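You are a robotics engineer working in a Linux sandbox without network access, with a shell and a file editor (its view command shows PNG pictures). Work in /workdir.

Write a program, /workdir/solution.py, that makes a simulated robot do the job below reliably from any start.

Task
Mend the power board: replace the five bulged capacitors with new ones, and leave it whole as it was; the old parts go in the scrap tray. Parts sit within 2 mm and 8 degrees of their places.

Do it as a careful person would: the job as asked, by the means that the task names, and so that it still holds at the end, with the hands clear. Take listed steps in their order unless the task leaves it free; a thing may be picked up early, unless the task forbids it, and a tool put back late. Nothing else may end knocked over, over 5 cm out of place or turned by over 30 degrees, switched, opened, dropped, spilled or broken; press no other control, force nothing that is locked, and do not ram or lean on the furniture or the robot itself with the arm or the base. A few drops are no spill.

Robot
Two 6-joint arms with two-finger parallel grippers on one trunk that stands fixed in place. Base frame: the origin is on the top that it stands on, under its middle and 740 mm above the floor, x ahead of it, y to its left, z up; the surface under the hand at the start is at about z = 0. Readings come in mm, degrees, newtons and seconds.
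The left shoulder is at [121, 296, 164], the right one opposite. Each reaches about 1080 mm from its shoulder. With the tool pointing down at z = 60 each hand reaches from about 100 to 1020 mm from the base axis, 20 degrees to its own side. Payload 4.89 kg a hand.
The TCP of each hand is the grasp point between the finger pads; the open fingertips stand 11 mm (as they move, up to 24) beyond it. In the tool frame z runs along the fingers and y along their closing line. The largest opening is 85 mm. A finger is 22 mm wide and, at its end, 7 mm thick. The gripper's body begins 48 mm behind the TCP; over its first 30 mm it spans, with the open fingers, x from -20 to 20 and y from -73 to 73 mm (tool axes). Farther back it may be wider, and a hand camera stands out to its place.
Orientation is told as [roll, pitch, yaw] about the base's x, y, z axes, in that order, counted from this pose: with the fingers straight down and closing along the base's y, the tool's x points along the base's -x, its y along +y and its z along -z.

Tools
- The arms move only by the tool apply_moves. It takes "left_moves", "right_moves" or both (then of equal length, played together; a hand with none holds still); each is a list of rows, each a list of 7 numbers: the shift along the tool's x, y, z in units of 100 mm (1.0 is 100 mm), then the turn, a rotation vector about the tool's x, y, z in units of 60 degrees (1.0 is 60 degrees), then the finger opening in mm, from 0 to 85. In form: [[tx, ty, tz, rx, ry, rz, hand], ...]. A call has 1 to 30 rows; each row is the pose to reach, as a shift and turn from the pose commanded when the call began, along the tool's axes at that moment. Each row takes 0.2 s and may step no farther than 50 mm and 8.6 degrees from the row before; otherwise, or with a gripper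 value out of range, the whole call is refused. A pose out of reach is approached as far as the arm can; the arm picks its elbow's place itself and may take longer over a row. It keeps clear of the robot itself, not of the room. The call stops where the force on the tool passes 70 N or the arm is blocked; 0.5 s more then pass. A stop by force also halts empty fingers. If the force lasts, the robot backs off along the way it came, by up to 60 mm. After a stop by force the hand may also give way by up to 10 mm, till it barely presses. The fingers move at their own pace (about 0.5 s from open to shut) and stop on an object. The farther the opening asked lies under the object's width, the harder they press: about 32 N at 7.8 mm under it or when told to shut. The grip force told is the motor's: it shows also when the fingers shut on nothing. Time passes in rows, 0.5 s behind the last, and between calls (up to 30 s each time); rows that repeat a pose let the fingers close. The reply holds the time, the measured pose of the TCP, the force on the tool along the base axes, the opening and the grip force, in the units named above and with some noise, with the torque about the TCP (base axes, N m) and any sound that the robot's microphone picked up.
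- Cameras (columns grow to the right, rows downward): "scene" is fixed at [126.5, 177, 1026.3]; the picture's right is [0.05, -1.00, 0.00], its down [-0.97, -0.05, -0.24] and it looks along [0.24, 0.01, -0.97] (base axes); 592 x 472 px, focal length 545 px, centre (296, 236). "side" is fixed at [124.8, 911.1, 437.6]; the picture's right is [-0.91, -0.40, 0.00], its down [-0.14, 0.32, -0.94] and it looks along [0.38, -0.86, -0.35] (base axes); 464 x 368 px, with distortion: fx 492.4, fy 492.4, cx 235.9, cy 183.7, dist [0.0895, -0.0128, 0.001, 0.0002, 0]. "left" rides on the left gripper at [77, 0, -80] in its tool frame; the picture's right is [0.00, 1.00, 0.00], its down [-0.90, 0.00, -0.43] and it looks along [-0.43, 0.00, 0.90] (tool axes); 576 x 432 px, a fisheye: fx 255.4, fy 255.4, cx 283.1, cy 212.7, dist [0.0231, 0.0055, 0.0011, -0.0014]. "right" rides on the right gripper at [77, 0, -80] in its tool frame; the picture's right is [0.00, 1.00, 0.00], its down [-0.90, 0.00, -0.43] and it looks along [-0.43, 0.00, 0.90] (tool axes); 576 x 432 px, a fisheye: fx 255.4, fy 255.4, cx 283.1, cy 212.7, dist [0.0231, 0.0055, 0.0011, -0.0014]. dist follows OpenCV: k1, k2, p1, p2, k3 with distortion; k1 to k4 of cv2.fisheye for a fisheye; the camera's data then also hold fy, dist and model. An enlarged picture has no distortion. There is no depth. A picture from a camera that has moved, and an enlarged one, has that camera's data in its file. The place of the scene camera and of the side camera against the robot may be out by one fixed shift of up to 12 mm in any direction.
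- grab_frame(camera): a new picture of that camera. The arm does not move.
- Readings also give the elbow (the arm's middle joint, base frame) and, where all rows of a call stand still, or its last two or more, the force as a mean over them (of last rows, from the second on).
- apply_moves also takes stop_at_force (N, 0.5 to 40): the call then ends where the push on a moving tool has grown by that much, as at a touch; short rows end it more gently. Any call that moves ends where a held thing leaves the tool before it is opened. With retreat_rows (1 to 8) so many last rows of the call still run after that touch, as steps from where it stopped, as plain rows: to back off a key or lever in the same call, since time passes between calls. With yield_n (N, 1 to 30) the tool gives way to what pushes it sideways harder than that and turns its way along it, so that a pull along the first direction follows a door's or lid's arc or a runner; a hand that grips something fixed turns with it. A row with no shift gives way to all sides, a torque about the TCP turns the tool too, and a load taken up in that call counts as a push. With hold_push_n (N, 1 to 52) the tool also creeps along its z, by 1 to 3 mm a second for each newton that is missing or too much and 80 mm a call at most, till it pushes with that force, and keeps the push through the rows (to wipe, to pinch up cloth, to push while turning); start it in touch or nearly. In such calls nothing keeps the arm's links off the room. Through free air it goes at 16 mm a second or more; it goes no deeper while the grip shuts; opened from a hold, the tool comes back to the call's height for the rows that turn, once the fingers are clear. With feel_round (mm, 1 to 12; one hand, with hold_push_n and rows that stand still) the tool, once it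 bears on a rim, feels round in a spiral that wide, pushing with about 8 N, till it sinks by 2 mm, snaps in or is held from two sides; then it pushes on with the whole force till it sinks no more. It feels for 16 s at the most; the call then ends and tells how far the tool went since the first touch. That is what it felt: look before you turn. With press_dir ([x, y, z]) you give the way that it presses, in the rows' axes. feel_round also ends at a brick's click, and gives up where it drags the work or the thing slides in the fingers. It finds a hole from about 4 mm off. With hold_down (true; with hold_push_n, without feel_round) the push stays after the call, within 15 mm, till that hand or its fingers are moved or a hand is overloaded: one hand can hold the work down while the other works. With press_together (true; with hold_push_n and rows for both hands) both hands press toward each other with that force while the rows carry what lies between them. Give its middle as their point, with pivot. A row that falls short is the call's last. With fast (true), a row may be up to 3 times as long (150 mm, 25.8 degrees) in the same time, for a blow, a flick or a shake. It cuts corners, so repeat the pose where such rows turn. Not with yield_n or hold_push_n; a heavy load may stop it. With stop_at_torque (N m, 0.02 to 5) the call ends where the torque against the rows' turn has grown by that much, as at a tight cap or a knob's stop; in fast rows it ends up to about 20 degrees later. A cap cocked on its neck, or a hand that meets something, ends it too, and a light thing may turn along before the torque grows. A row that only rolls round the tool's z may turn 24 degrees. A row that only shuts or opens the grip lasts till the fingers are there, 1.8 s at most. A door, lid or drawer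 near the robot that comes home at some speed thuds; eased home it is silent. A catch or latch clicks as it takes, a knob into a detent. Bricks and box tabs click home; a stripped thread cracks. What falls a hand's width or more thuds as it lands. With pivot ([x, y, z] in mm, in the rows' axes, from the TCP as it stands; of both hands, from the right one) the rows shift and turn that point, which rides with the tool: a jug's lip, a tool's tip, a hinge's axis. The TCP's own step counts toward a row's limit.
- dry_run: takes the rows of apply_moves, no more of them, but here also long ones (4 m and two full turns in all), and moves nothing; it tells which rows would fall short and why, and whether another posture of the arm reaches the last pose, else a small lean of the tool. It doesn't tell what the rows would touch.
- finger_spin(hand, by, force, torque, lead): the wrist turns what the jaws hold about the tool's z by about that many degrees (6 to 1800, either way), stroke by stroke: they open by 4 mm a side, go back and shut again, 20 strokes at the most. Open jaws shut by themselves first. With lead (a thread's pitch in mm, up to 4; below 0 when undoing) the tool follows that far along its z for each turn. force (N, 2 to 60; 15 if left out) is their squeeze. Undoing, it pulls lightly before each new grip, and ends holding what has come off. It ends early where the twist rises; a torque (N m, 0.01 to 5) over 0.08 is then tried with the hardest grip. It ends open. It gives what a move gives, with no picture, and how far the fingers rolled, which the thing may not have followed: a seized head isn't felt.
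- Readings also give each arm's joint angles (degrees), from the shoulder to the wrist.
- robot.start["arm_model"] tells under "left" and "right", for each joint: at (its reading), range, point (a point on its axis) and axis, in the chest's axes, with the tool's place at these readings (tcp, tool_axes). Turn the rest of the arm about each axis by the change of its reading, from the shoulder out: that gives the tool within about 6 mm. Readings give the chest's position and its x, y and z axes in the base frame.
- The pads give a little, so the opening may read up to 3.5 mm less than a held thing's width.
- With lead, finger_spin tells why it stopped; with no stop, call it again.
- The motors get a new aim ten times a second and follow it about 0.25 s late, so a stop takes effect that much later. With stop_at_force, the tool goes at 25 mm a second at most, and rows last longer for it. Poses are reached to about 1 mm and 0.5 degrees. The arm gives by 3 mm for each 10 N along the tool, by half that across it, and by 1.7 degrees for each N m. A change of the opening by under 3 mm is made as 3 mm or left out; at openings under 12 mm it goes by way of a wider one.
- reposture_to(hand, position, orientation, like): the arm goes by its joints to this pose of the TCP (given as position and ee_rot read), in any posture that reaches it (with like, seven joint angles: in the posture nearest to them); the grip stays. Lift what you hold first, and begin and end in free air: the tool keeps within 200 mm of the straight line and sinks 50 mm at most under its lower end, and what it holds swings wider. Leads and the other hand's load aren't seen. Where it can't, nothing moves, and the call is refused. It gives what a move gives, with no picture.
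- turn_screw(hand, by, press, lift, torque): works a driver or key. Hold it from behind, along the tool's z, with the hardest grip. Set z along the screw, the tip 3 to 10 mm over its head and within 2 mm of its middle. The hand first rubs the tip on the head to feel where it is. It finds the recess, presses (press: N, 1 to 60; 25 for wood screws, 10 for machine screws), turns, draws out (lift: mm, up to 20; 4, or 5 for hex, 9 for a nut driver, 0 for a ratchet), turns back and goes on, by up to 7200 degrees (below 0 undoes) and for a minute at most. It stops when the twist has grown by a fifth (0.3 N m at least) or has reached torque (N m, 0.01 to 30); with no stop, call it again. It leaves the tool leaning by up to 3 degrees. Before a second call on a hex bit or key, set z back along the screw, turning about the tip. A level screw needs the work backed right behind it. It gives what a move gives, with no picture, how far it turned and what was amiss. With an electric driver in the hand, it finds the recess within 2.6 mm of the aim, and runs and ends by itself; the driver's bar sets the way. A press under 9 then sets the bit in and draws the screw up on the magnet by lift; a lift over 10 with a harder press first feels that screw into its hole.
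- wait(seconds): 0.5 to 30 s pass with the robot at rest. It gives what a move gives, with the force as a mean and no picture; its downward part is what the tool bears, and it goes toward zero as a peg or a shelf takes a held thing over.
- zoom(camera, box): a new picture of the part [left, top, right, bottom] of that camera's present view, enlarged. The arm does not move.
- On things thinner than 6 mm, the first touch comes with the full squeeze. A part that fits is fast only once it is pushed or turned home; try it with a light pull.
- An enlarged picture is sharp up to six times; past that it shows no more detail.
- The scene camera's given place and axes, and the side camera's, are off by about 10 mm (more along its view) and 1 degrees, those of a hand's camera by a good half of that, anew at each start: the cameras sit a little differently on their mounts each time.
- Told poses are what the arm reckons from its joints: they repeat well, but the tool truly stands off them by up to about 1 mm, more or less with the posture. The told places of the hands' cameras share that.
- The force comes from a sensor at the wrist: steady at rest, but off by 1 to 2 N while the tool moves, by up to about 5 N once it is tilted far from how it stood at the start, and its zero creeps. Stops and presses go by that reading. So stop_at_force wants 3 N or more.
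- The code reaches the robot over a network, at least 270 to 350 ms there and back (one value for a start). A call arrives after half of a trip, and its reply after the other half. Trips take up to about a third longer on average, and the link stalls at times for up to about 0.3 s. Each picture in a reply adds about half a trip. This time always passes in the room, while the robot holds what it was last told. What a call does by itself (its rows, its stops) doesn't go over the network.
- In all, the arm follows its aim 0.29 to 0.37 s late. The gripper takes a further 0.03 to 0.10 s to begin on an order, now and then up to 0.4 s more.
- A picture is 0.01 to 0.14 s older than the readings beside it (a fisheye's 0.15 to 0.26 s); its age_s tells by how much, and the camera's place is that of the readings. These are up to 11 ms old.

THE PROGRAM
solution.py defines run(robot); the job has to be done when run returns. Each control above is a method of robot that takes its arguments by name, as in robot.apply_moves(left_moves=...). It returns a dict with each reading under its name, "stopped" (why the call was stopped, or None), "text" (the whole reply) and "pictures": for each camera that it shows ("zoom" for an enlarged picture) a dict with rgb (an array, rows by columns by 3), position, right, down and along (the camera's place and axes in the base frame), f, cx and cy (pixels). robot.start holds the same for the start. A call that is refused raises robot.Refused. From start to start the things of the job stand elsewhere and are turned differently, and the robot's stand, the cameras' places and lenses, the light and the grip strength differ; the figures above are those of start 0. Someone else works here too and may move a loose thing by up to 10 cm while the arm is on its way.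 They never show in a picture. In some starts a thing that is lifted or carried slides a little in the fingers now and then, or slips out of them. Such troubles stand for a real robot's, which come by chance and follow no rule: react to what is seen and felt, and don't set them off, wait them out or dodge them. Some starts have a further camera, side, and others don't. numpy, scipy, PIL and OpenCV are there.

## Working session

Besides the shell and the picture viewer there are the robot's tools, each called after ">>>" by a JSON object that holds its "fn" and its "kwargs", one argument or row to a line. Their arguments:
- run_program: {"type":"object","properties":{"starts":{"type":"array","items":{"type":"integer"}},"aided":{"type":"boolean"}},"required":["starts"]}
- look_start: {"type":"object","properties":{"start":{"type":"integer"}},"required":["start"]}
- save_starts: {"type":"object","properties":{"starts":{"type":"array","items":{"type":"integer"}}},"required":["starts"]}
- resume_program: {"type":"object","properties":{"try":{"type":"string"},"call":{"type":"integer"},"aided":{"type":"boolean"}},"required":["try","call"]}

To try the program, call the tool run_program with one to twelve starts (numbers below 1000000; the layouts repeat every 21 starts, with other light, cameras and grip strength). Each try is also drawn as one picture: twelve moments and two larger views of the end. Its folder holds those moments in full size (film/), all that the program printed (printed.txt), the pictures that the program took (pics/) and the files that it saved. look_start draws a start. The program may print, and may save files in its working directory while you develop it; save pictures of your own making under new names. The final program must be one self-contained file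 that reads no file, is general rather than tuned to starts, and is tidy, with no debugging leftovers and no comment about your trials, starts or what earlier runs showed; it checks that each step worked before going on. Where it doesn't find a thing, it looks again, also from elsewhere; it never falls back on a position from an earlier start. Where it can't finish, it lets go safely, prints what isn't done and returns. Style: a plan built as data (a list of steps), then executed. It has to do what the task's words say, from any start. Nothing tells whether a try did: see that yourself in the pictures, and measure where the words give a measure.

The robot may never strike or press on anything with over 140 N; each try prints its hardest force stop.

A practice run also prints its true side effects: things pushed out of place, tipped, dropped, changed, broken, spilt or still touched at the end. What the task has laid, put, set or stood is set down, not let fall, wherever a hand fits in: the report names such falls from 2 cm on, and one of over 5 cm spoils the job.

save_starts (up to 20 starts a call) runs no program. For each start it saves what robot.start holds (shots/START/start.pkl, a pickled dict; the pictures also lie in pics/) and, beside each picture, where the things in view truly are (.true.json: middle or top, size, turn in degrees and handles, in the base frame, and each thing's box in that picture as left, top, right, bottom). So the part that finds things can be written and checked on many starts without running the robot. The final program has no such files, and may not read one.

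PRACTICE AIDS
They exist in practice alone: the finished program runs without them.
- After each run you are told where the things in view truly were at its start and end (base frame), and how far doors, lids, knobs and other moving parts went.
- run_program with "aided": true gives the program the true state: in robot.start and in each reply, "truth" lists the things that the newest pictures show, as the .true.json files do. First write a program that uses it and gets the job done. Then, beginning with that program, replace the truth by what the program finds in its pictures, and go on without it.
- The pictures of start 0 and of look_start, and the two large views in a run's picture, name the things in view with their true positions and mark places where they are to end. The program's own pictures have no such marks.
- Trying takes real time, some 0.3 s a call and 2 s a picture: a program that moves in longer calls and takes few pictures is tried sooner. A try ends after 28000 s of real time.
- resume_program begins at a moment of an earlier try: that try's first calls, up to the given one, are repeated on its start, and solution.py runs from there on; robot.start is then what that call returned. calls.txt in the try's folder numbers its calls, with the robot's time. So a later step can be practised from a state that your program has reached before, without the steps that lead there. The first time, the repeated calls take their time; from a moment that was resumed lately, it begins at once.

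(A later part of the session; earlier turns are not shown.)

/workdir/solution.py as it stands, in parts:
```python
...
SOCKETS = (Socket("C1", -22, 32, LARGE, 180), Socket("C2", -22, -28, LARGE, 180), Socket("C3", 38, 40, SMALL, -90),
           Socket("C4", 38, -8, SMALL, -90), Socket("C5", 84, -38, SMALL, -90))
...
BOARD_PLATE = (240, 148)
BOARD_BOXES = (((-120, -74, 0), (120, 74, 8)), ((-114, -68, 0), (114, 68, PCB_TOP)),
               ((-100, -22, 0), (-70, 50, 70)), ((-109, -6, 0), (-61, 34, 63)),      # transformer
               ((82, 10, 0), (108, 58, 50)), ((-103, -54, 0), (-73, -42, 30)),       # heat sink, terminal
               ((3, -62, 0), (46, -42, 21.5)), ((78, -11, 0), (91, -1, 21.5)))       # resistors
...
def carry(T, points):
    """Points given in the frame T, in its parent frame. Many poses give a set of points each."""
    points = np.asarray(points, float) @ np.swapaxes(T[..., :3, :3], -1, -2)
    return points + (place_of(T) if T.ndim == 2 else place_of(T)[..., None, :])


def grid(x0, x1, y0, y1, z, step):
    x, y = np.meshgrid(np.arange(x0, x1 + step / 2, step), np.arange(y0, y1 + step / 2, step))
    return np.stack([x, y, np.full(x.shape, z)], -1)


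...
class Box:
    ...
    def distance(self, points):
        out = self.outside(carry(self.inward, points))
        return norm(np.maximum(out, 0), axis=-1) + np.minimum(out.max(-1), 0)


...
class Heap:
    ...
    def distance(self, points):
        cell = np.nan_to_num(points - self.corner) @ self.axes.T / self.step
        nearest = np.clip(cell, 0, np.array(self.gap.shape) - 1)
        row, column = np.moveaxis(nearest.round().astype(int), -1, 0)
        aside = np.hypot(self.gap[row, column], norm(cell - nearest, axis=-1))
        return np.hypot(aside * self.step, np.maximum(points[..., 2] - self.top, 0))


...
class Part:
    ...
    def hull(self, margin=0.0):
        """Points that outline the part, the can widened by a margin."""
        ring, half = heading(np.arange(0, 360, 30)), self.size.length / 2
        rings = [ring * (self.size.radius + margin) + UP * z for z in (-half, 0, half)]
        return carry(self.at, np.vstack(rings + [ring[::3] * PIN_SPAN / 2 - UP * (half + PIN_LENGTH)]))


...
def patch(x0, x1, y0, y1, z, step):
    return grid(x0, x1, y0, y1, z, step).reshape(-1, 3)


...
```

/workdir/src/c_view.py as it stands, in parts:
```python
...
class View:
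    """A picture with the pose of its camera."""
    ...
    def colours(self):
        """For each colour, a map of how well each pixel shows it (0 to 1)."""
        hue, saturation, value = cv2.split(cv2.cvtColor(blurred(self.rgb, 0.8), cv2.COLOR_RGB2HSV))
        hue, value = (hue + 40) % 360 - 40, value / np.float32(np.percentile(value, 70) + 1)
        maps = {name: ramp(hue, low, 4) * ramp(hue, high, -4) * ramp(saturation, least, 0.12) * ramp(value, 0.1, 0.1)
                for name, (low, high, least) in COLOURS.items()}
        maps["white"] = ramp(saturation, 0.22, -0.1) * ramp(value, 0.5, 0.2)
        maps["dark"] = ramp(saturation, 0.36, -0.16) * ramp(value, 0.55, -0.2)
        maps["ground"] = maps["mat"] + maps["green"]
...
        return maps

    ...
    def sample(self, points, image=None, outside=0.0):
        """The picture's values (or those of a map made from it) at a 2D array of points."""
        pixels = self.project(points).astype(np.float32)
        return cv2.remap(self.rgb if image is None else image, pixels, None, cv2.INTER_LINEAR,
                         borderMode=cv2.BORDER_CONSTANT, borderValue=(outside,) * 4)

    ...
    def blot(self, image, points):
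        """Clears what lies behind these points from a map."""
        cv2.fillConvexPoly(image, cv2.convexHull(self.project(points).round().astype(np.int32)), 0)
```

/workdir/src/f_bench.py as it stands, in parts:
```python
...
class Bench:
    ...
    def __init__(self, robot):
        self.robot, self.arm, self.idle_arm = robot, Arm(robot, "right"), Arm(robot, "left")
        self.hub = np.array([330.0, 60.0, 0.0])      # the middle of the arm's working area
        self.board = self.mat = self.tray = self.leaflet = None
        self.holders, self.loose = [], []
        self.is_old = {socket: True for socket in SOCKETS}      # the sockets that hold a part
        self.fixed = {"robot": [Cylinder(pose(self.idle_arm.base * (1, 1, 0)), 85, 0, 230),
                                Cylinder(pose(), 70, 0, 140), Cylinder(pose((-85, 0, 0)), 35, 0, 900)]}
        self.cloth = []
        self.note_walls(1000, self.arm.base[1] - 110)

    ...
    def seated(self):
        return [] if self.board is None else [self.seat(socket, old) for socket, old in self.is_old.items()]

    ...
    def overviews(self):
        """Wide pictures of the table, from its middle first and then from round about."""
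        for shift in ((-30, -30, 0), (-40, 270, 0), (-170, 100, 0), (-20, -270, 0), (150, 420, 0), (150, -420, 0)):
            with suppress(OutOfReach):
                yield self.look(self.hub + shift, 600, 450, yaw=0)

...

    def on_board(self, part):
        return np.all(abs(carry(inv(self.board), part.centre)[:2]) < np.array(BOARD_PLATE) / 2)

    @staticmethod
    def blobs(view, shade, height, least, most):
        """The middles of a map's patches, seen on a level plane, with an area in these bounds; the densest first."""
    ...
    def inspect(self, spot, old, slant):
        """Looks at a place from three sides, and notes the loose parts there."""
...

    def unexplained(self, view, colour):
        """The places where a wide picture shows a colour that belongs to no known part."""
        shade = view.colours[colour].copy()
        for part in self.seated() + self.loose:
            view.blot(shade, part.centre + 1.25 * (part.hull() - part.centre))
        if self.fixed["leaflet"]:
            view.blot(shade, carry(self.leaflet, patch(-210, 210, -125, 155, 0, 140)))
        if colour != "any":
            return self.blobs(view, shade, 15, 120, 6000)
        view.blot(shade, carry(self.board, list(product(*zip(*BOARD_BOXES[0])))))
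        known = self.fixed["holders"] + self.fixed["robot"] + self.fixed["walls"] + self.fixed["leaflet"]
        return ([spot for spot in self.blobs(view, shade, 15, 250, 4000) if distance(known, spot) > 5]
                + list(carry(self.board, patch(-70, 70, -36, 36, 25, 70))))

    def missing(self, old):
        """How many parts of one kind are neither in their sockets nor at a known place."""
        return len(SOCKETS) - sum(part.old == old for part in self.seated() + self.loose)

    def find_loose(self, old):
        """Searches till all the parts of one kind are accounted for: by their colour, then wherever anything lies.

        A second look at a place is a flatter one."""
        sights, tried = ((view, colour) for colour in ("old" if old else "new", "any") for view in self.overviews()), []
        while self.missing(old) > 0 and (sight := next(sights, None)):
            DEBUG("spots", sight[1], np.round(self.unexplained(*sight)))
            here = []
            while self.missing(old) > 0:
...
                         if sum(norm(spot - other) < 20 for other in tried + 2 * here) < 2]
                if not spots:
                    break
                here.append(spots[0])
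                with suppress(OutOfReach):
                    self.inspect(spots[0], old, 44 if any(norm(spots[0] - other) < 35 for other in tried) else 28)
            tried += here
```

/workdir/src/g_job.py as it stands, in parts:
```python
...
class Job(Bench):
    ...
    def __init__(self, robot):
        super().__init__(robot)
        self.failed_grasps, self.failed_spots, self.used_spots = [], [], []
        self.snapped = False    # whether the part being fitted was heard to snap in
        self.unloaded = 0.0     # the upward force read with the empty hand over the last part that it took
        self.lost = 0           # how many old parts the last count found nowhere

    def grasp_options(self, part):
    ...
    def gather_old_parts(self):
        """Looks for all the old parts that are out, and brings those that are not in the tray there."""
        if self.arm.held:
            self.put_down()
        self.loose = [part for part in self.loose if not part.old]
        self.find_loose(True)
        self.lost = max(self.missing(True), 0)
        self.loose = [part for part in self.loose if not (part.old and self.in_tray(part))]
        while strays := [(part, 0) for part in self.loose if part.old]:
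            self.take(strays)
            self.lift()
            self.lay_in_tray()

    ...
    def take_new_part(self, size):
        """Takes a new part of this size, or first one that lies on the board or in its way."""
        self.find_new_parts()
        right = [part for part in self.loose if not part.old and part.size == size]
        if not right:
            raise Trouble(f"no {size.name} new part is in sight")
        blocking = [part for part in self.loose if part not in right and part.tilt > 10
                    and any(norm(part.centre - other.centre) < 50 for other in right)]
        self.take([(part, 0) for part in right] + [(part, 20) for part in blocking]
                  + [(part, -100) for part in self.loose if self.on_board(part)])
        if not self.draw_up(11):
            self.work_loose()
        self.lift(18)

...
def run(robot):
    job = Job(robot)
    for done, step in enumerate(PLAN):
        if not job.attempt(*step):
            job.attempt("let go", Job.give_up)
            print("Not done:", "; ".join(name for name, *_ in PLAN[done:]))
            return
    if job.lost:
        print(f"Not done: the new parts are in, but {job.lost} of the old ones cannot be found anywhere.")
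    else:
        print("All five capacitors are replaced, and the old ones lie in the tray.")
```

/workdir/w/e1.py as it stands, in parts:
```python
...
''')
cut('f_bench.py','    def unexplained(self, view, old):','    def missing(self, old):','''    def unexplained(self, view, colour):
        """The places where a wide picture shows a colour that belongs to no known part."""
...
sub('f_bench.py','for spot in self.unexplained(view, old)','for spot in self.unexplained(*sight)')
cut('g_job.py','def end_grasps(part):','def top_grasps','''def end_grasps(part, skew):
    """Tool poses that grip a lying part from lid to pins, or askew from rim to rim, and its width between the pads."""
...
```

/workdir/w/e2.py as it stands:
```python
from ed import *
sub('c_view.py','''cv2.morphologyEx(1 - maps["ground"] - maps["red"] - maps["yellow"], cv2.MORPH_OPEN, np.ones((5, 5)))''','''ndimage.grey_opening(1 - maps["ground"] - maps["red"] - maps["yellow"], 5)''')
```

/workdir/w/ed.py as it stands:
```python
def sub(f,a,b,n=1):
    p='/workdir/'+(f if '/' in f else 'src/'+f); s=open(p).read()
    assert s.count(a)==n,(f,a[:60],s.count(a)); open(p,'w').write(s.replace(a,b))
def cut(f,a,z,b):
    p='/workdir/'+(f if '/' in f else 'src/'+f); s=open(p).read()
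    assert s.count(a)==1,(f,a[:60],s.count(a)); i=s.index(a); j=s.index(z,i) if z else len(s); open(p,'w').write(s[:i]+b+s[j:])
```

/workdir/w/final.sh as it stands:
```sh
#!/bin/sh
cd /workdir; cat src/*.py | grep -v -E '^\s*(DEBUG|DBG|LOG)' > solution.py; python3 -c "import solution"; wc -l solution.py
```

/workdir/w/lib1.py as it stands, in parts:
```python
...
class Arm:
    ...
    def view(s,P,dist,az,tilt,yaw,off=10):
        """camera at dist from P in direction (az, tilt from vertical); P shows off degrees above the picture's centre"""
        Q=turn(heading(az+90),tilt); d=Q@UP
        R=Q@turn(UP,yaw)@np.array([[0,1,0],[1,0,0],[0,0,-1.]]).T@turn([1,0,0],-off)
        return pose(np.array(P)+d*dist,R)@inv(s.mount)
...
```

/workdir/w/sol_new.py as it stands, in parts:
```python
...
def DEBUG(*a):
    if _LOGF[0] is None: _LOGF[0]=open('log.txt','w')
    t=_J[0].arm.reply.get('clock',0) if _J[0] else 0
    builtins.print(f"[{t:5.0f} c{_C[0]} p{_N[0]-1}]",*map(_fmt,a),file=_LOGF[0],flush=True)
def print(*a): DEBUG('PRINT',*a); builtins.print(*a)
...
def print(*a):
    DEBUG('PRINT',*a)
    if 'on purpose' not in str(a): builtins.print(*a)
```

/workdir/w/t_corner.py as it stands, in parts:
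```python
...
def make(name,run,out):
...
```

```bash
cd /workdir && cat > w/e3.py <<'E'
from ed import *
sub('c_view.py','''        maps["any"] = ndimage.grey_opening(1 - maps["ground"] - maps["red"] - maps["yellow"], 5)
''','''        maps["bare"] = maps["ground"] + maps["red"] + maps["yellow"]        # table, mat, tray or cloth
        maps["any"] = ndimage.grey_opening(1 - maps["bare"], 5)
''')
cut('f_bench.py','    def unexplained(self, view, colour):',None,'''    def unexplained(self, view, colour):
        """The places where a wide picture shows a colour that belongs to nothing known; those on the board last."""
        shade = view.colours[colour].copy()
        for part in self.seated() + self.loose:
            view.blot(shade, part.centre + 1.25 * (part.hull() - part.centre))
        if self.fixed["leaflet"]:
            view.blot(shade, carry(self.leaflet, patch(-210, 210, -125, 155, 0, 140)))
        if colour == "any":
            view.blot(shade, carry(self.board, list(product(*zip(*BOARD_BOXES[0])))))
            known = self.fixed["holders"] + self.fixed["robot"] + self.fixed["walls"] + self.fixed["leaflet"]
            spots = [spot for spot in self.blobs(view, shade, 15, 250, 4000) if distance(known, spot) > 5]
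            spots += list(carry(self.board, patch(-70, 70, -36, 36, 25, 70)))
        else:
            spots = self.blobs(view, shade, 15, 120, 6000)
        around = grid(-60, 60, -60, 60, 0, 5)
        on_table = [spot for spot in spots if view.sample(spot + around, view.colours["bare"]).mean() > 0.15]
        return [spot for spot in on_table if not self.on_board(spot)] + list(filter(self.on_board, spots))

    def missing(self, old):
        """How many parts of one kind are neither in their sockets nor at a known place."""
        return max(len(SOCKETS) - sum(part.old == old for part in self.seated() + self.loose), 0)

    def find_loose(self, old):
        """Searches till all the parts of one kind are accounted for: by their colour, then wherever anything lies.

        A second look at a place is a flatter one. What two searches in a row have not found is given up."""
        sights, tried = ((view, colour) for colour in ("old" if old else "new", "any") for view in self.overviews()), []
        given_up = min(self.not_found[old][-2:])
        while self.missing(old) > given_up and (sight := next(sights, None)):
            DEBUG("spots", sight[1], np.round(self.unexplained(*sight)))
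            here, in_vain = [], 0
            while (missing := self.missing(old)) > given_up and in_vain < 3:
                spots = [spot for spot in self.unexplained(*sight)
                         if sum(norm(spot - other) < 20 for other in tried + 2 * here) < 2]
                if not spots:
                    break
                here.append(spots[0])
                with suppress(OutOfReach):
                    self.inspect(spots[0], old, 44 if any(norm(spots[0] - other) < 35 for other in tried) else 28)
                    in_vain += self.missing(old) >= missing
            tried += here
        self.not_found[old].append(self.missing(old))
''')
sub('f_bench.py','''    def on_board(self, part):
        return np.all(abs(carry(inv(self.board), part.centre)[:2]) < np.array(BOARD_PLATE) / 2)
''','''    def on_board(self, point):
        return np.all(abs(carry(inv(self.board), point)[:2]) < np.array(BOARD_PLATE) / 2)
''')
sub('f_bench.py','''        self.holders, self.loose = [], []
''','''        self.holders, self.loose = [], []
        self.not_found = {old: [0] for old in (True, False)}    # how many parts each search has left missing
''')
sub('g_job.py','if self.on_board(part)]','if self.on_board(part.centre)]')
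sub('g_job.py','''        self.lost = 0           # how many old parts the last count found nowhere
''','')
sub('g_job.py','''        self.lost = max(self.missing(True), 0)
''','')
sub('g_job.py','''    if job.lost:
        print(f"Not done: the new parts are in, but {job.lost} of''','''    if lost := job.not_found[True][-1]:
        print(f"Not done: the new parts are in, but {lost} of''')
E
cd w && python3 e3.py && cd .. && sh w/final.sh && awk 'length>120{print FNR": "$0}' solution.py; grep -n -E "DEBUG|DBG|LOG|truth|open\(|\.lost|on_board" solution.py; cat > w/t_any.py <<'E'
from t_corner import *
import shutil; shutil.copy('/workdir/solution.py','/workdir/w/sol_fin.py')
import cv2,re
def load(S,f):
    d=json.load(open(f[:-3]+'json')); d['rgb']=cv2.imread(f)[...,::-1].copy(); return S.View(d,np.array(d['told']),d['cal'])
same=diff=0
for run in sorted(r.split('/')[-1] for r in glob.glob('/workdir/runs/04[12]_*')+glob.glob('/workdir/runs/03[79]_*')):
    (S,j),(O,k)=make('sol_fin',run,0),make('sol_old',run,0)
    for f in sorted(glob.glob(f'/workdir/runs/{run}/d0??_overviews.png'))[1:4]:
        a={tuple(np.round(s[:2]).astype(int).tolist()) for s in j.unexplained(load(S,f),'new')}; b={tuple(np.round(s[:2]).astype(int).tolist()) for s in k.unexplained(load(O,f),False)}
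        if a==b: same+=1
        else: diff+=1; print(run,f[-18:],'dropped',b-a,'added',a-b)
print(same,diff)
S,j=make('sol_fin','042_start33',1)
vs=[load(S,f) for f in sorted(glob.glob('/workdir/runs/042_start33/d0[2-7]?_overviews.png'))]
for v in vs[:4]: print(np.round(j.unexplained(v,'old')).astype(int).tolist())
j.overviews=lambda: iter(vs[:4]); n=[]
j.inspect=lambda *a:n.append(a)
for k in range(4): j.find_loose(True); print(len(n),j.not_found)
E
cd w; timeout 200 python3 t_any.py
```

```text
1686 solution.py
1107:    def on_board(self, point):
1162:        return [spot for spot in on_table if not self.on_board(spot)] + list(filter(self.on_board, spots))
1527:                  + [(part, -100) for part in self.loose if self.on_board(part.centre)])
037_start120 d018_overviews.png dropped {(15, 428)} added set()
74 1
[[541, -133, 15], [333, -3, 15], [314, -77, 15], [390, -163, 15], [293, -109, 15], [407, 42, 15], [293, -169, 15]]
[[297, 50, 15]]
[[387, -161, 15], [286, -18, 15], [286, -95, 15]]
[[281, -320, 15], [414, 13, 15]]
21 {True: [0, 1], False: [0]}
42 {True: [0, 1, 1], False: [0]}
42 {True: [0, 1, 1, 1], False: [0]}
42 {True: [0, 1, 1, 1, 1], False: [0]}
```

```bash
cd /workdir && ls runs | tail -3 && sh w/final.sh && cp solution.py w/final_v3.py && awk 'length>120{print FNR": "$0}' solution.py; grep -c -E "DEBUG|DBG|LOG|truth|open\(|on purpose" solution.py; python3 -c "
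import json; d=json.load(open('runs/037_start120/d018_overviews.json')); print([t['centre'] for t in d['truth'] or [] if 'new' in t['name']])"; grep -m8 -E "spots|found" runs/037_start120/log.txt | cut -c1-170; tail -32 solution.py
```

```text
042_start32
042_start33
042_start36
1686 solution.py
0
[[462.0, 146.0, 22.0], [355.0, 388.0, 19.0], [421.0, 357.0, 15.0], [190.0, 433.0, 11.0], [285.0, 320.0, 22.0]]
[   56 c28 p8] spots [[421. 351.  15.] [290. 327.  15.] [465. 139.  15.]]
[   70 c37 p11] found <new small [422.  359.8  14.6] tilt 91.8 hd 77 sc 0.97> [(0.97, 's'), (0.25, 's'), (0.1, 's')]
[   85 c46 p14] found <new small [287.6 320.   21.7] tilt 88.6 hd 3 sc 0.94> [(0.94, 's'), (0.12, 's')]
[  100 c55 p17] found <new large [463.9 145.   23.2] tilt 55.2 hd -8 sc 0.86> [(0.86, 'l')]
[  106 c58 p18] spots [[356. 391.  15.] [188. 433.  15.] [ 15. 428.  15.]]
[  119 c67 p21] found <new large [355.4 390.6  18.2] tilt 90.7 hd 95 sc 0.96> [(0.96, 'l')]
[  132 c76 p24] found <new small [187.4 433.7   9.6] tilt 90.4 hd 172 sc 0.91> [(0.91, 's')]
[  335 c165 p40] spots [[ 290. -127.   15.] [ 349. -106.   15.] [ 330.    8.   15.] [ 328.  109.   15.] [ 257.  151.   15.] [ 245.   74.   15.] [ 337. -151.   15.] [ 250.
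    def give_up(self):
        if self.arm.held:
            self.put_down()
        self.withdraw()


TRIES = 12
PLAN = [
    ("make room", Job.make_room),
    ("find the board", Job.find_board),
    ("find the tray", Job.find_tray),
    ("find the holders", Job.find_holders),
    ("find the new parts", Job.find_new_parts),
    *[(f"put the old {socket.name} in the tray", Job.take_out, socket) for socket in reversed(SOCKETS)],
    ("count the old parts in the tray", Job.gather_old_parts),
    *[(f"fit a new {socket.name}", Job.fit, socket) for socket in SOCKETS],
    *[(f"check the new {socket.name} once more", Job.fit, socket) for socket in SOCKETS[:-1]],
    ("withdraw", Job.withdraw),
]


def run(robot):
    job = Job(robot)
    for done, step in enumerate(PLAN):
        if not job.attempt(*step):
            job.attempt("let go", Job.give_up)
            print("Not done:", "; ".join(name for name, *_ in PLAN[done:]))
            return
    if lost := job.not_found[True][-1]:
        print(f"Not done: the new parts are in, but {lost} of the old ones cannot be found anywhere.")
    else:
        print("All five capacitors are replaced, and the old ones lie in the tray.")
```

>>> {"fn": "run_program", "kwargs": {
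  "starts": [137,138,139,140,141,142,143,144,145,146]
}}

```text
start 137: the program ran to its end; ended at 919 s after 463 calls; force stops 0; side effects: none; picture: runs/043_start137/film.png
truly, at the start (base frame, mm): new capacitor middle [503.0, 98.0, 17.0], turned 130.0 degrees; new capacitor middle [278.0, 207.0, 19.0], turned 89.0 degrees; new capacitor middle [466.0, 334.0, 15.0], turned 165.0 degrees; new capacitor middle [226.0, 316.0, 15.0], turned -44.0 degrees; new capacitor middle [306.0, 390.0, 11.0], turned -45.0 degrees; bulged capacitor middle [382.0, 58.0, 35.0], turned -90.0 degrees; bulged capacitor middle [322.0, 58.0, 35.0], turned -90.0 degrees; bulged capacitor middle [390.0, -2.0, 30.0], turned -90.0 degrees; bulged capacitor middle [342.0, -2.0, 30.0], turned -90.0 degrees; bulged capacitor middle [312.0, -48.0, 30.0], turned -90.0 degrees; scrap top [350.0, -186.0, 8.0], turned -90.0 degrees; recap leaflet middle [622.0, 18.0, 133.0], turned -94.0 degrees; microfibre cloth middle [335.0, 512.0, 15.0], its own corners [[419.0, 480.0, 9.0], [357.0, 535.0, 1.0], [215.0, 560.0, 1.0], [357.0, 409.0, 1.0]], 26% lying open; power board middle [350.0, 36.0, 37.0], turned -90.0 degrees; recap kit mat middle [350.0, 36.0, 6.0], turned -90.0 degrees; scrap tray middle [350.0, -186.0, 17.0], turned -90.0 degrees
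truly, at the end (base frame, mm): new capacitor middle [323.0, 60.0, 35.0], turned -90.0 degrees; new capacitor middle [383.0, 60.0, 35.0], turned -90.0 degrees; new capacitor middle [344.0, -1.0, 30.0], turned -90.0 degrees; new capacitor middle [392.0, -1.0, 30.0], turned -90.0 degrees; new capacitor middle [314.0, -47.0, 30.0], turned -90.0 degrees; bulged capacitor middle [318.0, -196.0, 23.0], turned -120.0 degrees; bulged capacitor middle [402.0, -209.0, 23.0], turned 30.0 degrees; bulged capacitor middle [372.0, -150.0, 19.0], turned -120.0 degrees; bulged capacitor middle [309.0, -237.0, 19.0], turned -59.0 degrees; bulged capacitor middle [289.0, -148.0, 19.0], turned -120.0 degrees; scrap top [351.0, -185.0, 8.0], turned -90.0 degrees; power board middle [351.0, 37.0, 37.0], turned -90.0 degrees; recap kit mat middle [351.0, 37.0, 6.0], turned -90.0 degrees; recap leaflet middle [622.0, 18.0, 133.0], turned -94.0 degrees; scrap tray middle [351.0, -185.0, 17.0], turned -90.0 degrees
fit a new C3: a part is not where it was
All five capacitors are replaced, and the old ones lie in the tray.

start 138: the program ran to its end; ended at 936 s after 452 calls; force stops 0; side effects: none; picture: runs/043_start138/film.png
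truly, at the start (base frame, mm): new capacitor middle [510.0, -109.0, 15.0], turned 19.0 degrees; new capacitor middle [293.0, 102.0, 25.0], turned -111.0 degrees; new capacitor middle [404.0, 244.0, 15.0], turned 92.0 degrees; new capacitor middle [240.0, 295.0, 11.0], turned -111.0 degrees; new capacitor middle [227.0, 252.0, 15.0], turned 36.0 degrees; bulged capacitor middle [382.0, -42.0, 35.0], turned -90.0 degrees; bulged capacitor middle [322.0, -42.0, 35.0], turned -90.0 degrees; bulged capacitor middle [390.0, -102.0, 30.0], turned -90.0 degrees; bulged capacitor middle [342.0, -102.0, 30.0], turned -90.0 degrees; bulged capacitor middle [312.0, -148.0, 30.0], turned -90.0 degrees; scrap top [350.0, -286.0, 8.0], turned -90.0 degrees; recap leaflet middle [625.0, -64.0, 133.0], turned -90.0 degrees; scrap tray middle [350.0, -286.0, 17.0], turned -90.0 degrees; power board middle [350.0, -64.0, 37.0], turned -90.0 degrees; recap kit mat middle [350.0, -64.0, 6.0], turned -90.0 degrees; microfibre cloth middle [335.0, 412.0, 15.0], its own corners [[419.0, 380.0, 9.0], [357.0, 435.0, 1.0], [215.0, 460.0, 1.0], [357.0, 309.0, 1.0]], 26% lying open
truly, at the end (base frame, mm): new capacitor middle [323.0, -41.0, 35.0], turned -90.0 degrees; new capacitor middle [383.0, -41.0, 35.0], turned -90.0 degrees; new capacitor middle [392.0, -101.0, 30.0], turned -90.0 degrees; new capacitor middle [314.0, -147.0, 30.0], turned -90.0 degrees; new capacitor middle [344.0, -101.0, 30.0], turned -90.0 degrees; bulged capacitor middle [412.0, -323.0, 23.0], turned -59.0 degrees; bulged capacitor middle [365.0, -306.0, 23.0], turned -180.0 degrees; bulged capacitor middle [387.0, -258.0, 19.0], turned -180.0 degrees; bulged capacitor middle [313.0, -248.0, 19.0], turned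 61.0 degrees; bulged capacitor middle [300.0, -324.0, 19.0], turned -60.0 degrees; scrap top [351.0, -285.0, 8.0], turned -90.0 degrees; power board middle [351.0, -63.0, 37.0], turned -90.0 degrees; recap kit mat middle [351.0, -63.0, 6.0], turned -90.0 degrees; recap leaflet middle [625.0, -64.0, 133.0], turned -90.0 degrees; scrap tray middle [351.0, -285.0, 17.0], turned -90.0 degrees; microfibre cloth middle [335.0, 412.0, 15.0], its own corners [[419.0, 380.0, 9.0], [357.0, 435.0, 1.0], [215.0, 460.0, 1.0], [357.0, 309.0, 1.0]], 26% lying open
fit a new C2: the part slipped out of the fingers
All five capacitors are replaced, and the old ones lie in the tray.

start 139: the program ran to its end; ended at 830 s after 402 calls; force stops 0; side effects: none; picture: runs/043_start139/film.png
truly, at the start (base frame, mm): new capacitor middle [355.0, 211.0, 28.0], turned 0.0 degrees; new capacitor middle [191.0, 278.0, 19.0], turned -60.0 degrees; new capacitor middle [358.0, 393.0, 11.0], turned -177.0 degrees; new capacitor middle [205.0, 381.0, 11.0], turned -6.0 degrees; new capacitor middle [301.0, 311.0, 20.0], turned 90.0 degrees; bulged capacitor middle [332.0, 58.0, 35.0], turned -90.0 degrees; bulged capacitor middle [272.0, 58.0, 35.0], turned -90.0 degrees; bulged capacitor middle [340.0, -2.0, 30.0], turned -90.0 degrees; bulged capacitor middle [292.0, -2.0, 30.0], turned -90.0 degrees; bulged capacitor middle [262.0, -48.0, 30.0], turned -90.0 degrees; scrap top [300.0, -186.0, 8.0], turned -90.0 degrees; recap leaflet middle [562.0, 107.0, 133.0], turned -91.0 degrees; microfibre cloth middle [285.0, 512.0, 15.0], its own corners [[369.0, 480.0, 9.0], [307.0, 535.0, 1.0], [165.0, 560.0, 1.0], [306.0, 409.0, 1.0]], 26% lying open; power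 board middle [300.0, 36.0, 37.0], turned -90.0 degrees; recap kit mat middle [300.0, 36.0, 6.0], turned -90.0 degrees
truly, at the end (base frame, mm): new capacitor middle [333.0, 60.0, 35.0], turned -90.0 degrees; new capacitor middle [273.0, 60.0, 35.0], turned -90.0 degrees; new capacitor middle [293.0, -1.0, 30.0], turned -90.0 degrees; new capacitor middle [263.0, -47.0, 30.0], turned -90.0 degrees; new capacitor middle [341.0, -1.0, 30.0], turned -90.0 degrees; bulged capacitor middle [277.0, -189.0, 23.0], turned 30.0 degrees; bulged capacitor middle [335.0, -212.0, 23.0], turned -90.0 degrees; bulged capacitor middle [325.0, -158.0, 19.0], turned -179.0 degrees; bulged capacitor middle [250.0, -147.0, 19.0], turned -120.0 degrees; bulged capacitor middle [237.0, -223.0, 19.0], turned -60.0 degrees; scrap top [301.0, -185.0, 8.0], turned -90.0 degrees; power board middle [301.0, 37.0, 37.0], turned -90.0 degrees; recap kit mat middle [301.0, 37.0, 6.0], turned -90.0 degrees; recap leaflet middle [562.0, 107.0, 133.0], turned -91.0 degrees; scrap tray middle [301.0, -185.0, 17.0], turned -90.0 degrees
All five capacitors are replaced, and the old ones lie in the tray.

start 140: the program ran to its end; ended at 870 s after 438 calls; force stops 0; side effects: none; picture: runs/043_start140/film.png
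truly, at the start (base frame, mm): new capacitor middle [374.0, 193.0, 19.0], turned -63.0 degrees; new capacitor middle [314.0, 330.0, 15.0], turned 179.0 degrees; new capacitor middle [516.0, 252.0, 11.0], turned -86.0 degrees; new capacitor middle [284.0, 328.0, 11.0], turned -179.0 degrees; new capacitor middle [246.0, 214.0, 15.0], turned 91.0 degrees; bulged capacitor middle [382.0, 8.0, 35.0], turned -90.0 degrees; bulged capacitor middle [322.0, 8.0, 35.0], turned -90.0 degrees; bulged capacitor middle [390.0, -52.0, 30.0], turned -90.0 degrees; bulged capacitor middle [342.0, -52.0, 30.0], turned -90.0 degrees; bulged capacitor middle [312.0, -98.0, 30.0], turned -90.0 degrees; scrap top [350.0, -236.0, 8.0], turned -90.0 degrees; recap leaflet middle [634.0, -19.0, 133.0], turned -90.0 degrees; microfibre cloth middle [335.0, 462.0, 15.0], its own corners [[419.0, 430.0, 9.0], [357.0, 485.0, 1.0], [215.0, 510.0, 1.0], [357.0, 359.0, 1.0]], 26% lying open; scrap tray middle [350.0, -236.0, 17.0], turned -90.0 degrees; power board middle [350.0, -14.0, 37.0], turned -90.0 degrees; recap kit mat middle [350.0, -14.0, 6.0], turned -90.0 degrees
truly, at the end (base frame, mm): new capacitor middle [383.0, 9.0, 35.0], turned -90.0 degrees; new capacitor middle [323.0, 9.0, 35.0], turned -90.0 degrees; new capacitor middle [343.0, -51.0, 30.0], turned -90.0 degrees; new capacitor middle [313.0, -97.0, 30.0], turned -90.0 degrees; new capacitor middle [391.0, -51.0, 30.0], turned -90.0 degrees; bulged capacitor middle [302.0, -273.0, 23.0], turned -179.0 degrees; bulged capacitor middle [350.0, -244.0, 23.0], turned -180.0 degrees; bulged capacitor middle [413.0, -213.0, 19.0], turned -90.0 degrees; bulged capacitor middle [301.0, -221.0, 19.0], turned -150.0 degrees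; bulged capacitor middle [413.0, -269.0, 19.0], turned -120.0 degrees; scrap top [351.0, -236.0, 8.0], turned -90.0 degrees; power board middle [351.0, -13.0, 37.0], turned -90.0 degrees; recap kit mat middle [351.0, -14.0, 6.0], turned -90.0 degrees; recap leaflet middle [634.0, -19.0, 133.0], turned -90.0 degrees; scrap tray middle [351.0, -236.0, 17.0], turned -90.0 degrees
All five capacitors are replaced, and the old ones lie in the tray.

start 141: the program ran to its end; ended at 949 s after 455 calls; force stops 0; side effects: none; picture: runs/043_start141/film.png
truly, at the start (base frame, mm): new capacitor middle [462.0, 146.0, 22.0], turned -5.0 degrees; new capacitor middle [355.0, 388.0, 19.0], turned -175.0 degrees; new capacitor middle [421.0, 357.0, 15.0], turned 70.0 degrees; new capacitor middle [190.0, 433.0, 11.0], turned -7.0 degrees; new capacitor middle [285.0, 320.0, 22.0], turned 180.0 degrees; bulged capacitor middle [332.0, 108.0, 35.0], turned -90.0 degrees; bulged capacitor middle [272.0, 108.0, 35.0], turned -90.0 degrees; bulged capacitor middle [340.0, 48.0, 30.0], turned -90.0 degrees; bulged capacitor middle [292.0, 48.0, 30.0], turned -90.0 degrees; bulged capacitor middle [262.0, 2.0, 30.0], turned -90.0 degrees; scrap top [300.0, -136.0, 8.0], turned -90.0 degrees; recap leaflet middle [576.0, 97.0, 133.0], turned -89.0 degrees; power board middle [300.0, 86.0, 37.0], turned -90.0 degrees; microfibre cloth middle [285.0, 562.0, 15.0], its own corners [[369.0, 530.0, 9.0], [307.0, 585.0, 1.0], [165.0, 610.0, 1.0], [307.0, 459.0, 1.0]], 26% lying open; recap kit mat middle [300.0, 86.0, 6.0], turned -90.0 degrees; scrap tray middle [300.0, -136.0, 17.0], turned -90.0 degrees
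truly, at the end (base frame, mm): new capacitor middle [273.0, 110.0, 35.0], turned -90.0 degrees; new capacitor middle [333.0, 110.0, 35.0], turned -90.0 degrees; new capacitor middle [294.0, 49.0, 30.0], turned -90.0 degrees; new capacitor middle [264.0, 3.0, 30.0], turned -90.0 degrees; new capacitor middle [342.0, 49.0, 30.0], turned -90.0 degrees; bulged capacitor middle [287.0, -124.0, 23.0], turned -120.0 degrees; bulged capacitor middle [342.0, -165.0, 23.0], turned 30.0 degrees; bulged capacitor middle [323.0, -98.0, 19.0], turned -120.0 degrees; bulged capacitor middle [263.0, -171.0, 19.0], turned -60.0 degrees; bulged capacitor middle [234.0, -113.0, 19.0], turned -150.0 degrees; scrap top [301.0, -135.0, 8.0], turned -90.0 degrees; power board middle [301.0, 87.0, 37.0], turned -90.0 degrees; recap kit mat middle [301.0, 87.0, 6.0], turned -90.0 degrees; recap leaflet middle [576.0, 97.0, 133.0], turned -89.0 degrees; scrap tray middle [301.0, -135.0, 17.0], turned -90.0 degrees
All five capacitors are replaced, and the old ones lie in the tray.

start 142: the program ran to its end; ended at 924 s after 465 calls; force stops 1, the hardest at 70 N; side effects: none; picture: runs/043_start142/film.png
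truly, at the start (base frame, mm): new capacitor middle [415.0, 119.0, 26.0], turned -177.0 degrees; new capacitor middle [426.0, 192.0, 19.0], turned 173.0 degrees; new capacitor middle [247.0, 108.0, 15.0], turned -95.0 degrees; new capacitor middle [257.0, 138.0, 18.0], turned -122.0 degrees; new capacitor middle [296.0, 105.0, 15.0], turned 15.0 degrees; bulged capacitor middle [382.0, -92.0, 35.0], turned -90.0 degrees; bulged capacitor middle [322.0, -92.0, 35.0], turned -90.0 degrees; bulged capacitor middle [390.0, -152.0, 30.0], turned -90.0 degrees; bulged capacitor middle [342.0, -152.0, 30.0], turned -90.0 degrees; bulged capacitor middle [312.0, -198.0, 30.0], turned -90.0 degrees; scrap top [350.0, -336.0, 8.0], turned -90.0 degrees; recap leaflet middle [620.0, -19.0, 133.0], turned -89.0 degrees; power board middle [350.0, -114.0, 37.0], turned -90.0 degrees; microfibre cloth middle [335.0, 362.0, 15.0], its own corners [[419.0, 330.0, 9.0], [357.0, 385.0, 1.0], [215.0, 410.0, 1.0], [356.0, 259.0, 1.0]], 26% lying open; scrap tray middle [350.0, -336.0, 17.0], turned -90.0 degrees; recap kit mat middle [350.0, -114.0, 6.0], turned -90.0 degrees
truly, at the end (base frame, mm): new capacitor middle [383.0, -91.0, 35.0], turned -90.0 degrees; new capacitor middle [323.0, -91.0, 35.0], turned -90.0 degrees; new capacitor middle [391.0, -151.0, 30.0], turned -90.0 degrees; new capacitor middle [343.0, -151.0, 30.0], turned -90.0 degrees; new capacitor middle [314.0, -197.0, 30.0], turned -90.0 degrees; bulged capacitor middle [353.0, -368.0, 23.0], turned 180.0 degrees; bulged capacitor middle [397.0, -343.0, 23.0], turned -180.0 degrees; bulged capacitor middle [372.0, -299.0, 19.0], turned -120.0 degrees; bulged capacitor middle [301.0, -373.0, 19.0],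 turned 120.0 degrees; bulged capacitor middle [289.0, -297.0, 19.0], turned -120.0 degrees; scrap top [351.0, -335.0, 8.0], turned -90.0 degrees; power board middle [351.0, -113.0, 37.0], turned -90.0 degrees; recap kit mat middle [351.0, -113.0, 6.0], turned -90.0 degrees; recap leaflet middle [620.0, -19.0, 133.0], turned -89.0 degrees; microfibre cloth middle [335.0, 362.0, 15.0], its own corners [[419.0, 330.0, 9.0], [357.0, 385.0, 1.0], [215.0, 410.0, 1.0], [356.0, 259.0, 1.0]], 26% lying open
fit a new C3: a part is not where it was
fit a new C5: the part met something on its way down
All five capacitors are replaced, and the old ones lie in the tray.

start 143: the program ran to its end; ended at 942 s after 472 calls; force stops 0; side effects: none; picture: runs/043_start143/film.png
truly, at the start (base frame, mm): new capacitor middle [464.0, 148.0, 19.0], turned -23.0 degrees; new capacitor middle [419.0, 284.0, 15.0], turned 167.0 degrees; new capacitor middle [198.0, 192.0, 11.0], turned 169.0 degrees; new capacitor middle [358.0, 136.0, 15.0], turned 102.0 degrees; new capacitor middle [283.0, 279.0, 11.0], turned 22.0 degrees; bulged capacitor middle [382.0, -42.0, 35.0], turned -90.0 degrees; bulged capacitor middle [322.0, -42.0, 35.0], turned -90.0 degrees; bulged capacitor middle [390.0, -102.0, 30.0], turned -90.0 degrees; bulged capacitor middle [342.0, -102.0, 30.0], turned -90.0 degrees; bulged capacitor middle [312.0, -148.0, 30.0], turned -90.0 degrees; scrap top [350.0, -286.0, 8.0], turned -90.0 degrees; recap leaflet middle [623.0, 1.0, 133.0], turned -91.0 degrees; power board middle [350.0, -64.0, 37.0], turned -90.0 degrees; recap kit mat middle [350.0, -64.0, 6.0], turned -90.0 degrees; scrap tray middle [350.0, -286.0, 17.0],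 turned -90.0 degrees; microfibre cloth middle [335.0, 412.0, 15.0], its own corners [[419.0, 380.0, 9.0], [357.0, 435.0, 1.0], [215.0, 460.0, 1.0], [357.0, 309.0, 1.0]], 26% lying open
truly, at the end (base frame, mm): new capacitor middle [383.0, -41.0, 35.0], turned -90.0 degrees; new capacitor middle [323.0, -41.0, 35.0], turned -90.0 degrees; new capacitor middle [344.0, -101.0, 30.0], turned -90.0 degrees; new capacitor middle [392.0, -101.0, 30.0], turned -90.0 degrees; new capacitor middle [314.0, -147.0, 30.0], turned -90.0 degrees; bulged capacitor middle [342.0, -306.0, 23.0], turned -180.0 degrees; bulged capacitor middle [397.0, -296.0, 23.0], turned 179.0 degrees; bulged capacitor middle [373.0, -246.0, 19.0], turned -120.0 degrees; bulged capacitor middle [300.0, -249.0, 19.0], turned -120.0 degrees; bulged capacitor middle [286.0, -323.0, 19.0], turned 119.0 degrees; scrap top [351.0, -286.0, 8.0], turned -90.0 degrees; power board middle [351.0, -63.0, 37.0], turned -90.0 degrees; recap kit mat middle [351.0, -63.0, 6.0], turned -90.0 degrees; recap leaflet middle [623.0, 1.0, 133.0], turned -91.0 degrees; scrap tray middle [351.0, -286.0, 17.0], turned -90.0 degrees; microfibre cloth middle [335.0, 412.0, 15.0], its own corners [[419.0, 380.0, 9.0], [357.0, 435.0, 1.0], [215.0, 460.0, 1.0], [357.0, 309.0, 1.0]], 26% lying open
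fit a new C1: a part is not where it was
fit a new C4: the part slipped out of the fingers
All five capacitors are replaced, and the old ones lie in the tray.

start 144: the program ran to its end; ended at 940 s after 448 calls; force stops 0; side effects: none; picture: runs/043_start144/film.png
truly, at the start (base frame, mm): new capacitor middle [380.0, 252.0, 19.0], turned -33.0 degrees; new capacitor middle [224.0, -41.0, 19.0], turned -159.0 degrees; new capacitor middle [364.0, 331.0, 15.0], turned -4.0 degrees; new capacitor middle [290.0, 410.0, 11.0], turned -140.0 degrees; new capacitor middle [376.0, 387.0, 11.0], turned 16.0 degrees; bulged capacitor middle [382.0, 58.0, 35.0], turned -90.0 degrees; bulged capacitor middle [322.0, 58.0, 35.0], turned -90.0 degrees; bulged capacitor middle [390.0, -2.0, 30.0], turned -90.0 degrees; bulged capacitor middle [342.0, -2.0, 30.0], turned -90.0 degrees; bulged capacitor middle [312.0, -48.0, 30.0], turned -90.0 degrees; scrap top [350.0, -186.0, 8.0], turned -90.0 degrees; recap leaflet middle [614.0, 5.0, 133.0], turned -93.0 degrees; power board middle [350.0, 36.0, 37.0], turned -90.0 degrees; microfibre cloth middle [335.0, 512.0, 15.0], its own corners [[419.0, 480.0, 9.0], [357.0, 535.0, 1.0], [215.0, 560.0, 1.0], [356.0, 409.0, 1.0]], 26% lying open; scrap tray middle [350.0, -186.0, 17.0], turned -90.0 degrees; recap kit mat middle [350.0, 36.0, 6.0], turned -90.0 degrees
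truly, at the end (base frame, mm): new capacitor middle [323.0, 59.0, 35.0], turned -90.0 degrees; new capacitor middle [383.0, 59.0, 35.0], turned -90.0 degrees; new capacitor middle [392.0, -1.0, 30.0], turned -90.0 degrees; new capacitor middle [314.0, -47.0, 30.0], turned -90.0 degrees; new capacitor middle [344.0, -1.0, 30.0], turned -90.0 degrees; bulged capacitor middle [328.0, -177.0, 23.0], turned -120.0 degrees; bulged capacitor middle [400.0, -215.0, 23.0], turned 30.0 degrees; bulged capacitor middle [360.0, -149.0, 19.0], turned -120.0 degrees; bulged capacitor middle [301.0, -223.0, 19.0], turned -60.0 degrees; bulged capacitor middle [289.0, -148.0, 19.0], turned -120.0 degrees; scrap top [351.0, -185.0, 8.0], turned -90.0 degrees; power board middle [351.0, 37.0, 37.0], turned -90.0 degrees; recap kit mat middle [351.0, 37.0, 6.0], turned -90.0 degrees; recap leaflet middle [614.0, 5.0, 133.0], turned -93.0 degrees; scrap tray middle [351.0, -185.0, 17.0], turned -90.0 degrees
All five capacitors are replaced, and the old ones lie in the tray.

start 145: the program ran to its end; ended at 859 s after 415 calls; force stops 0; side effects: none; picture: runs/043_start145/film.png
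truly, at the start (base frame, mm): new capacitor middle [398.0, 200.0, 19.0], turned 48.0 degrees; new capacitor middle [265.0, 158.0, 19.0], turned 125.0 degrees; new capacitor middle [513.0, 235.0, 11.0], turned -110.0 degrees; new capacitor middle [223.0, 190.0, 15.0], turned 55.0 degrees; new capacitor middle [249.0, 242.0, 15.0], turned 70.0 degrees; bulged capacitor middle [382.0, 8.0, 35.0], turned -90.0 degrees; bulged capacitor middle [322.0, 8.0, 35.0], turned -90.0 degrees; bulged capacitor middle [390.0, -52.0, 30.0], turned -90.0 degrees; bulged capacitor middle [342.0, -52.0, 30.0], turned -90.0 degrees; bulged capacitor middle [312.0, -98.0, 30.0], turned -90.0 degrees; scrap top [350.0, -236.0, 8.0], turned -90.0 degrees; recap leaflet middle [622.0, -49.0, 133.0], turned -93.0 degrees; microfibre cloth middle [335.0, 462.0, 15.0], its own corners [[419.0, 430.0, 9.0], [357.0, 485.0, 1.0], [215.0, 510.0, 1.0], [357.0, 359.0, 1.0]], 26% lying open; scrap tray middle [350.0, -236.0, 17.0], turned -90.0 degrees; power board middle [350.0, -14.0, 37.0], turned -90.0 degrees; recap kit mat middle [350.0, -14.0, 6.0], turned -90.0 degrees
truly, at the end (base frame, mm): new capacitor middle [323.0, 9.0, 35.0], turned -90.0 degrees; new capacitor middle [383.0, 9.0, 35.0], turned -90.0 degrees; new capacitor middle [343.0, -51.0, 30.0], turned -90.0 degrees; new capacitor middle [313.0, -97.0, 30.0], turned -90.0 degrees; new capacitor middle [391.0, -51.0, 30.0], turned -90.0 degrees; bulged capacitor middle [341.0, -226.0, 23.0], turned 60.0 degrees; bulged capacitor middle [390.0, -209.0, 23.0], turned -179.0 degrees; bulged capacitor middle [400.0, -262.0, 19.0], turned 30.0 degrees; bulged capacitor middle [313.0, -272.0, 19.0], turned -60.0 degrees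; bulged capacitor middle [301.0, -199.0, 19.0], turned 60.0 degrees; scrap top [351.0, -235.0, 8.0], turned -90.0 degrees; power board middle [351.0, -13.0, 37.0], turned -90.0 degrees; recap kit mat middle [351.0, -13.0, 6.0], turned -90.0 degrees; recap leaflet middle [622.0, -49.0, 133.0], turned -93.0 degrees; scrap tray middle [351.0, -235.0, 17.0], turned -90.0 degrees
All five capacitors are replaced, and the old ones lie in the tray.

start 146: the program ran to its end; ended at 896 s after 430 calls; force stops 0; side effects: none; picture: runs/043_start146/film.png
truly, at the start (base frame, mm): new capacitor middle [463.0, 261.0, 19.0], turned 87.0 degrees; new capacitor middle [440.0, 384.0, 19.0], turned 77.0 degrees; new capacitor middle [251.0, 273.0, 15.0], turned 142.0 degrees; new capacitor middle [251.0, 384.0, 15.0], turned -117.0 degrees; new capacitor middle [289.0, 447.0, 11.0], turned 89.0 degrees; bulged capacitor middle [382.0, 108.0, 35.0], turned -90.0 degrees; bulged capacitor middle [322.0, 108.0, 35.0], turned -90.0 degrees; bulged capacitor middle [390.0, 48.0, 30.0], turned -90.0 degrees; bulged capacitor middle [342.0, 48.0, 30.0], turned -90.0 degrees; bulged capacitor middle [312.0, 2.0, 30.0], turned -90.0 degrees; scrap top [350.0, -136.0, 8.0], turned -90.0 degrees; recap leaflet middle [615.0, 105.0, 133.0], turned -89.0 degrees; microfibre cloth middle [335.0, 562.0, 15.0], its own corners [[419.0, 530.0, 9.0], [357.0, 585.0, 1.0], [215.0, 610.0, 1.0], [357.0, 459.0, 1.0]], 26% lying open; power board middle [350.0, 86.0, 37.0], turned -90.0 degrees; scrap tray middle [350.0, -136.0, 17.0], turned -90.0 degrees; recap kit mat middle [350.0, 86.0, 6.0], turned -90.0 degrees
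truly, at the end (base frame, mm): new capacitor middle [323.0, 109.0, 35.0], turned -90.0 degrees; new capacitor middle [383.0, 109.0, 35.0], turned -90.0 degrees; new capacitor middle [391.0, 49.0, 30.0], turned -90.0 degrees; new capacitor middle [343.0, 49.0, 30.0], turned -90.0 degrees; new capacitor middle [313.0, 3.0, 30.0], turned -90.0 degrees; bulged capacitor middle [330.0, -124.0, 23.0], turned 60.0 degrees; bulged capacitor middle [378.0, -139.0, 23.0], turned -120.0 degrees; bulged capacitor middle [373.0, -100.0, 19.0], turned -120.0 degrees; bulged capacitor middle [301.0, -174.0, 19.0], turned -61.0 degrees; bulged capacitor middle [287.0, -97.0, 19.0], turned -120.0 degrees; scrap top [351.0, -135.0, 8.0], turned -90.0 degrees; power board middle [351.0, 87.0, 37.0], turned -90.0 degrees; recap kit mat middle [351.0, 87.0, 6.0], turned -90.0 degrees; scrap tray middle [351.0, -135.0, 17.0], turned -90.0 degrees; recap leaflet middle [615.0, 105.0, 133.0], turned -89.0 degrees
All five capacitors are replaced, and the old ones lie in the tray.
```

```bash
cd /workdir; ls runs/043_start142 runs/043_start142/film | head -30; head -3 runs/043_start142/calls.txt | cut -c1-200; grep -n -i -E "stop" runs/043_start142/calls.txt | grep -v "changed by as much" | cut -c1-260 | head -20
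```

```text
runs/043_start142:
calls.txt
film
film.png
pics
printed.txt
solution.py

runs/043_start142/film:
00_0s.png
01_44s.png
02_68s.png
03_112s.png
04_165s.png
05_209s.png
06_298s.png
07_378s.png
08_528s.png
09_732s.png
10_813s.png
11_924s.png
1 1.3 s apply_moves
2 2.8 s apply_moves
3 10.0 s apply_moves
```

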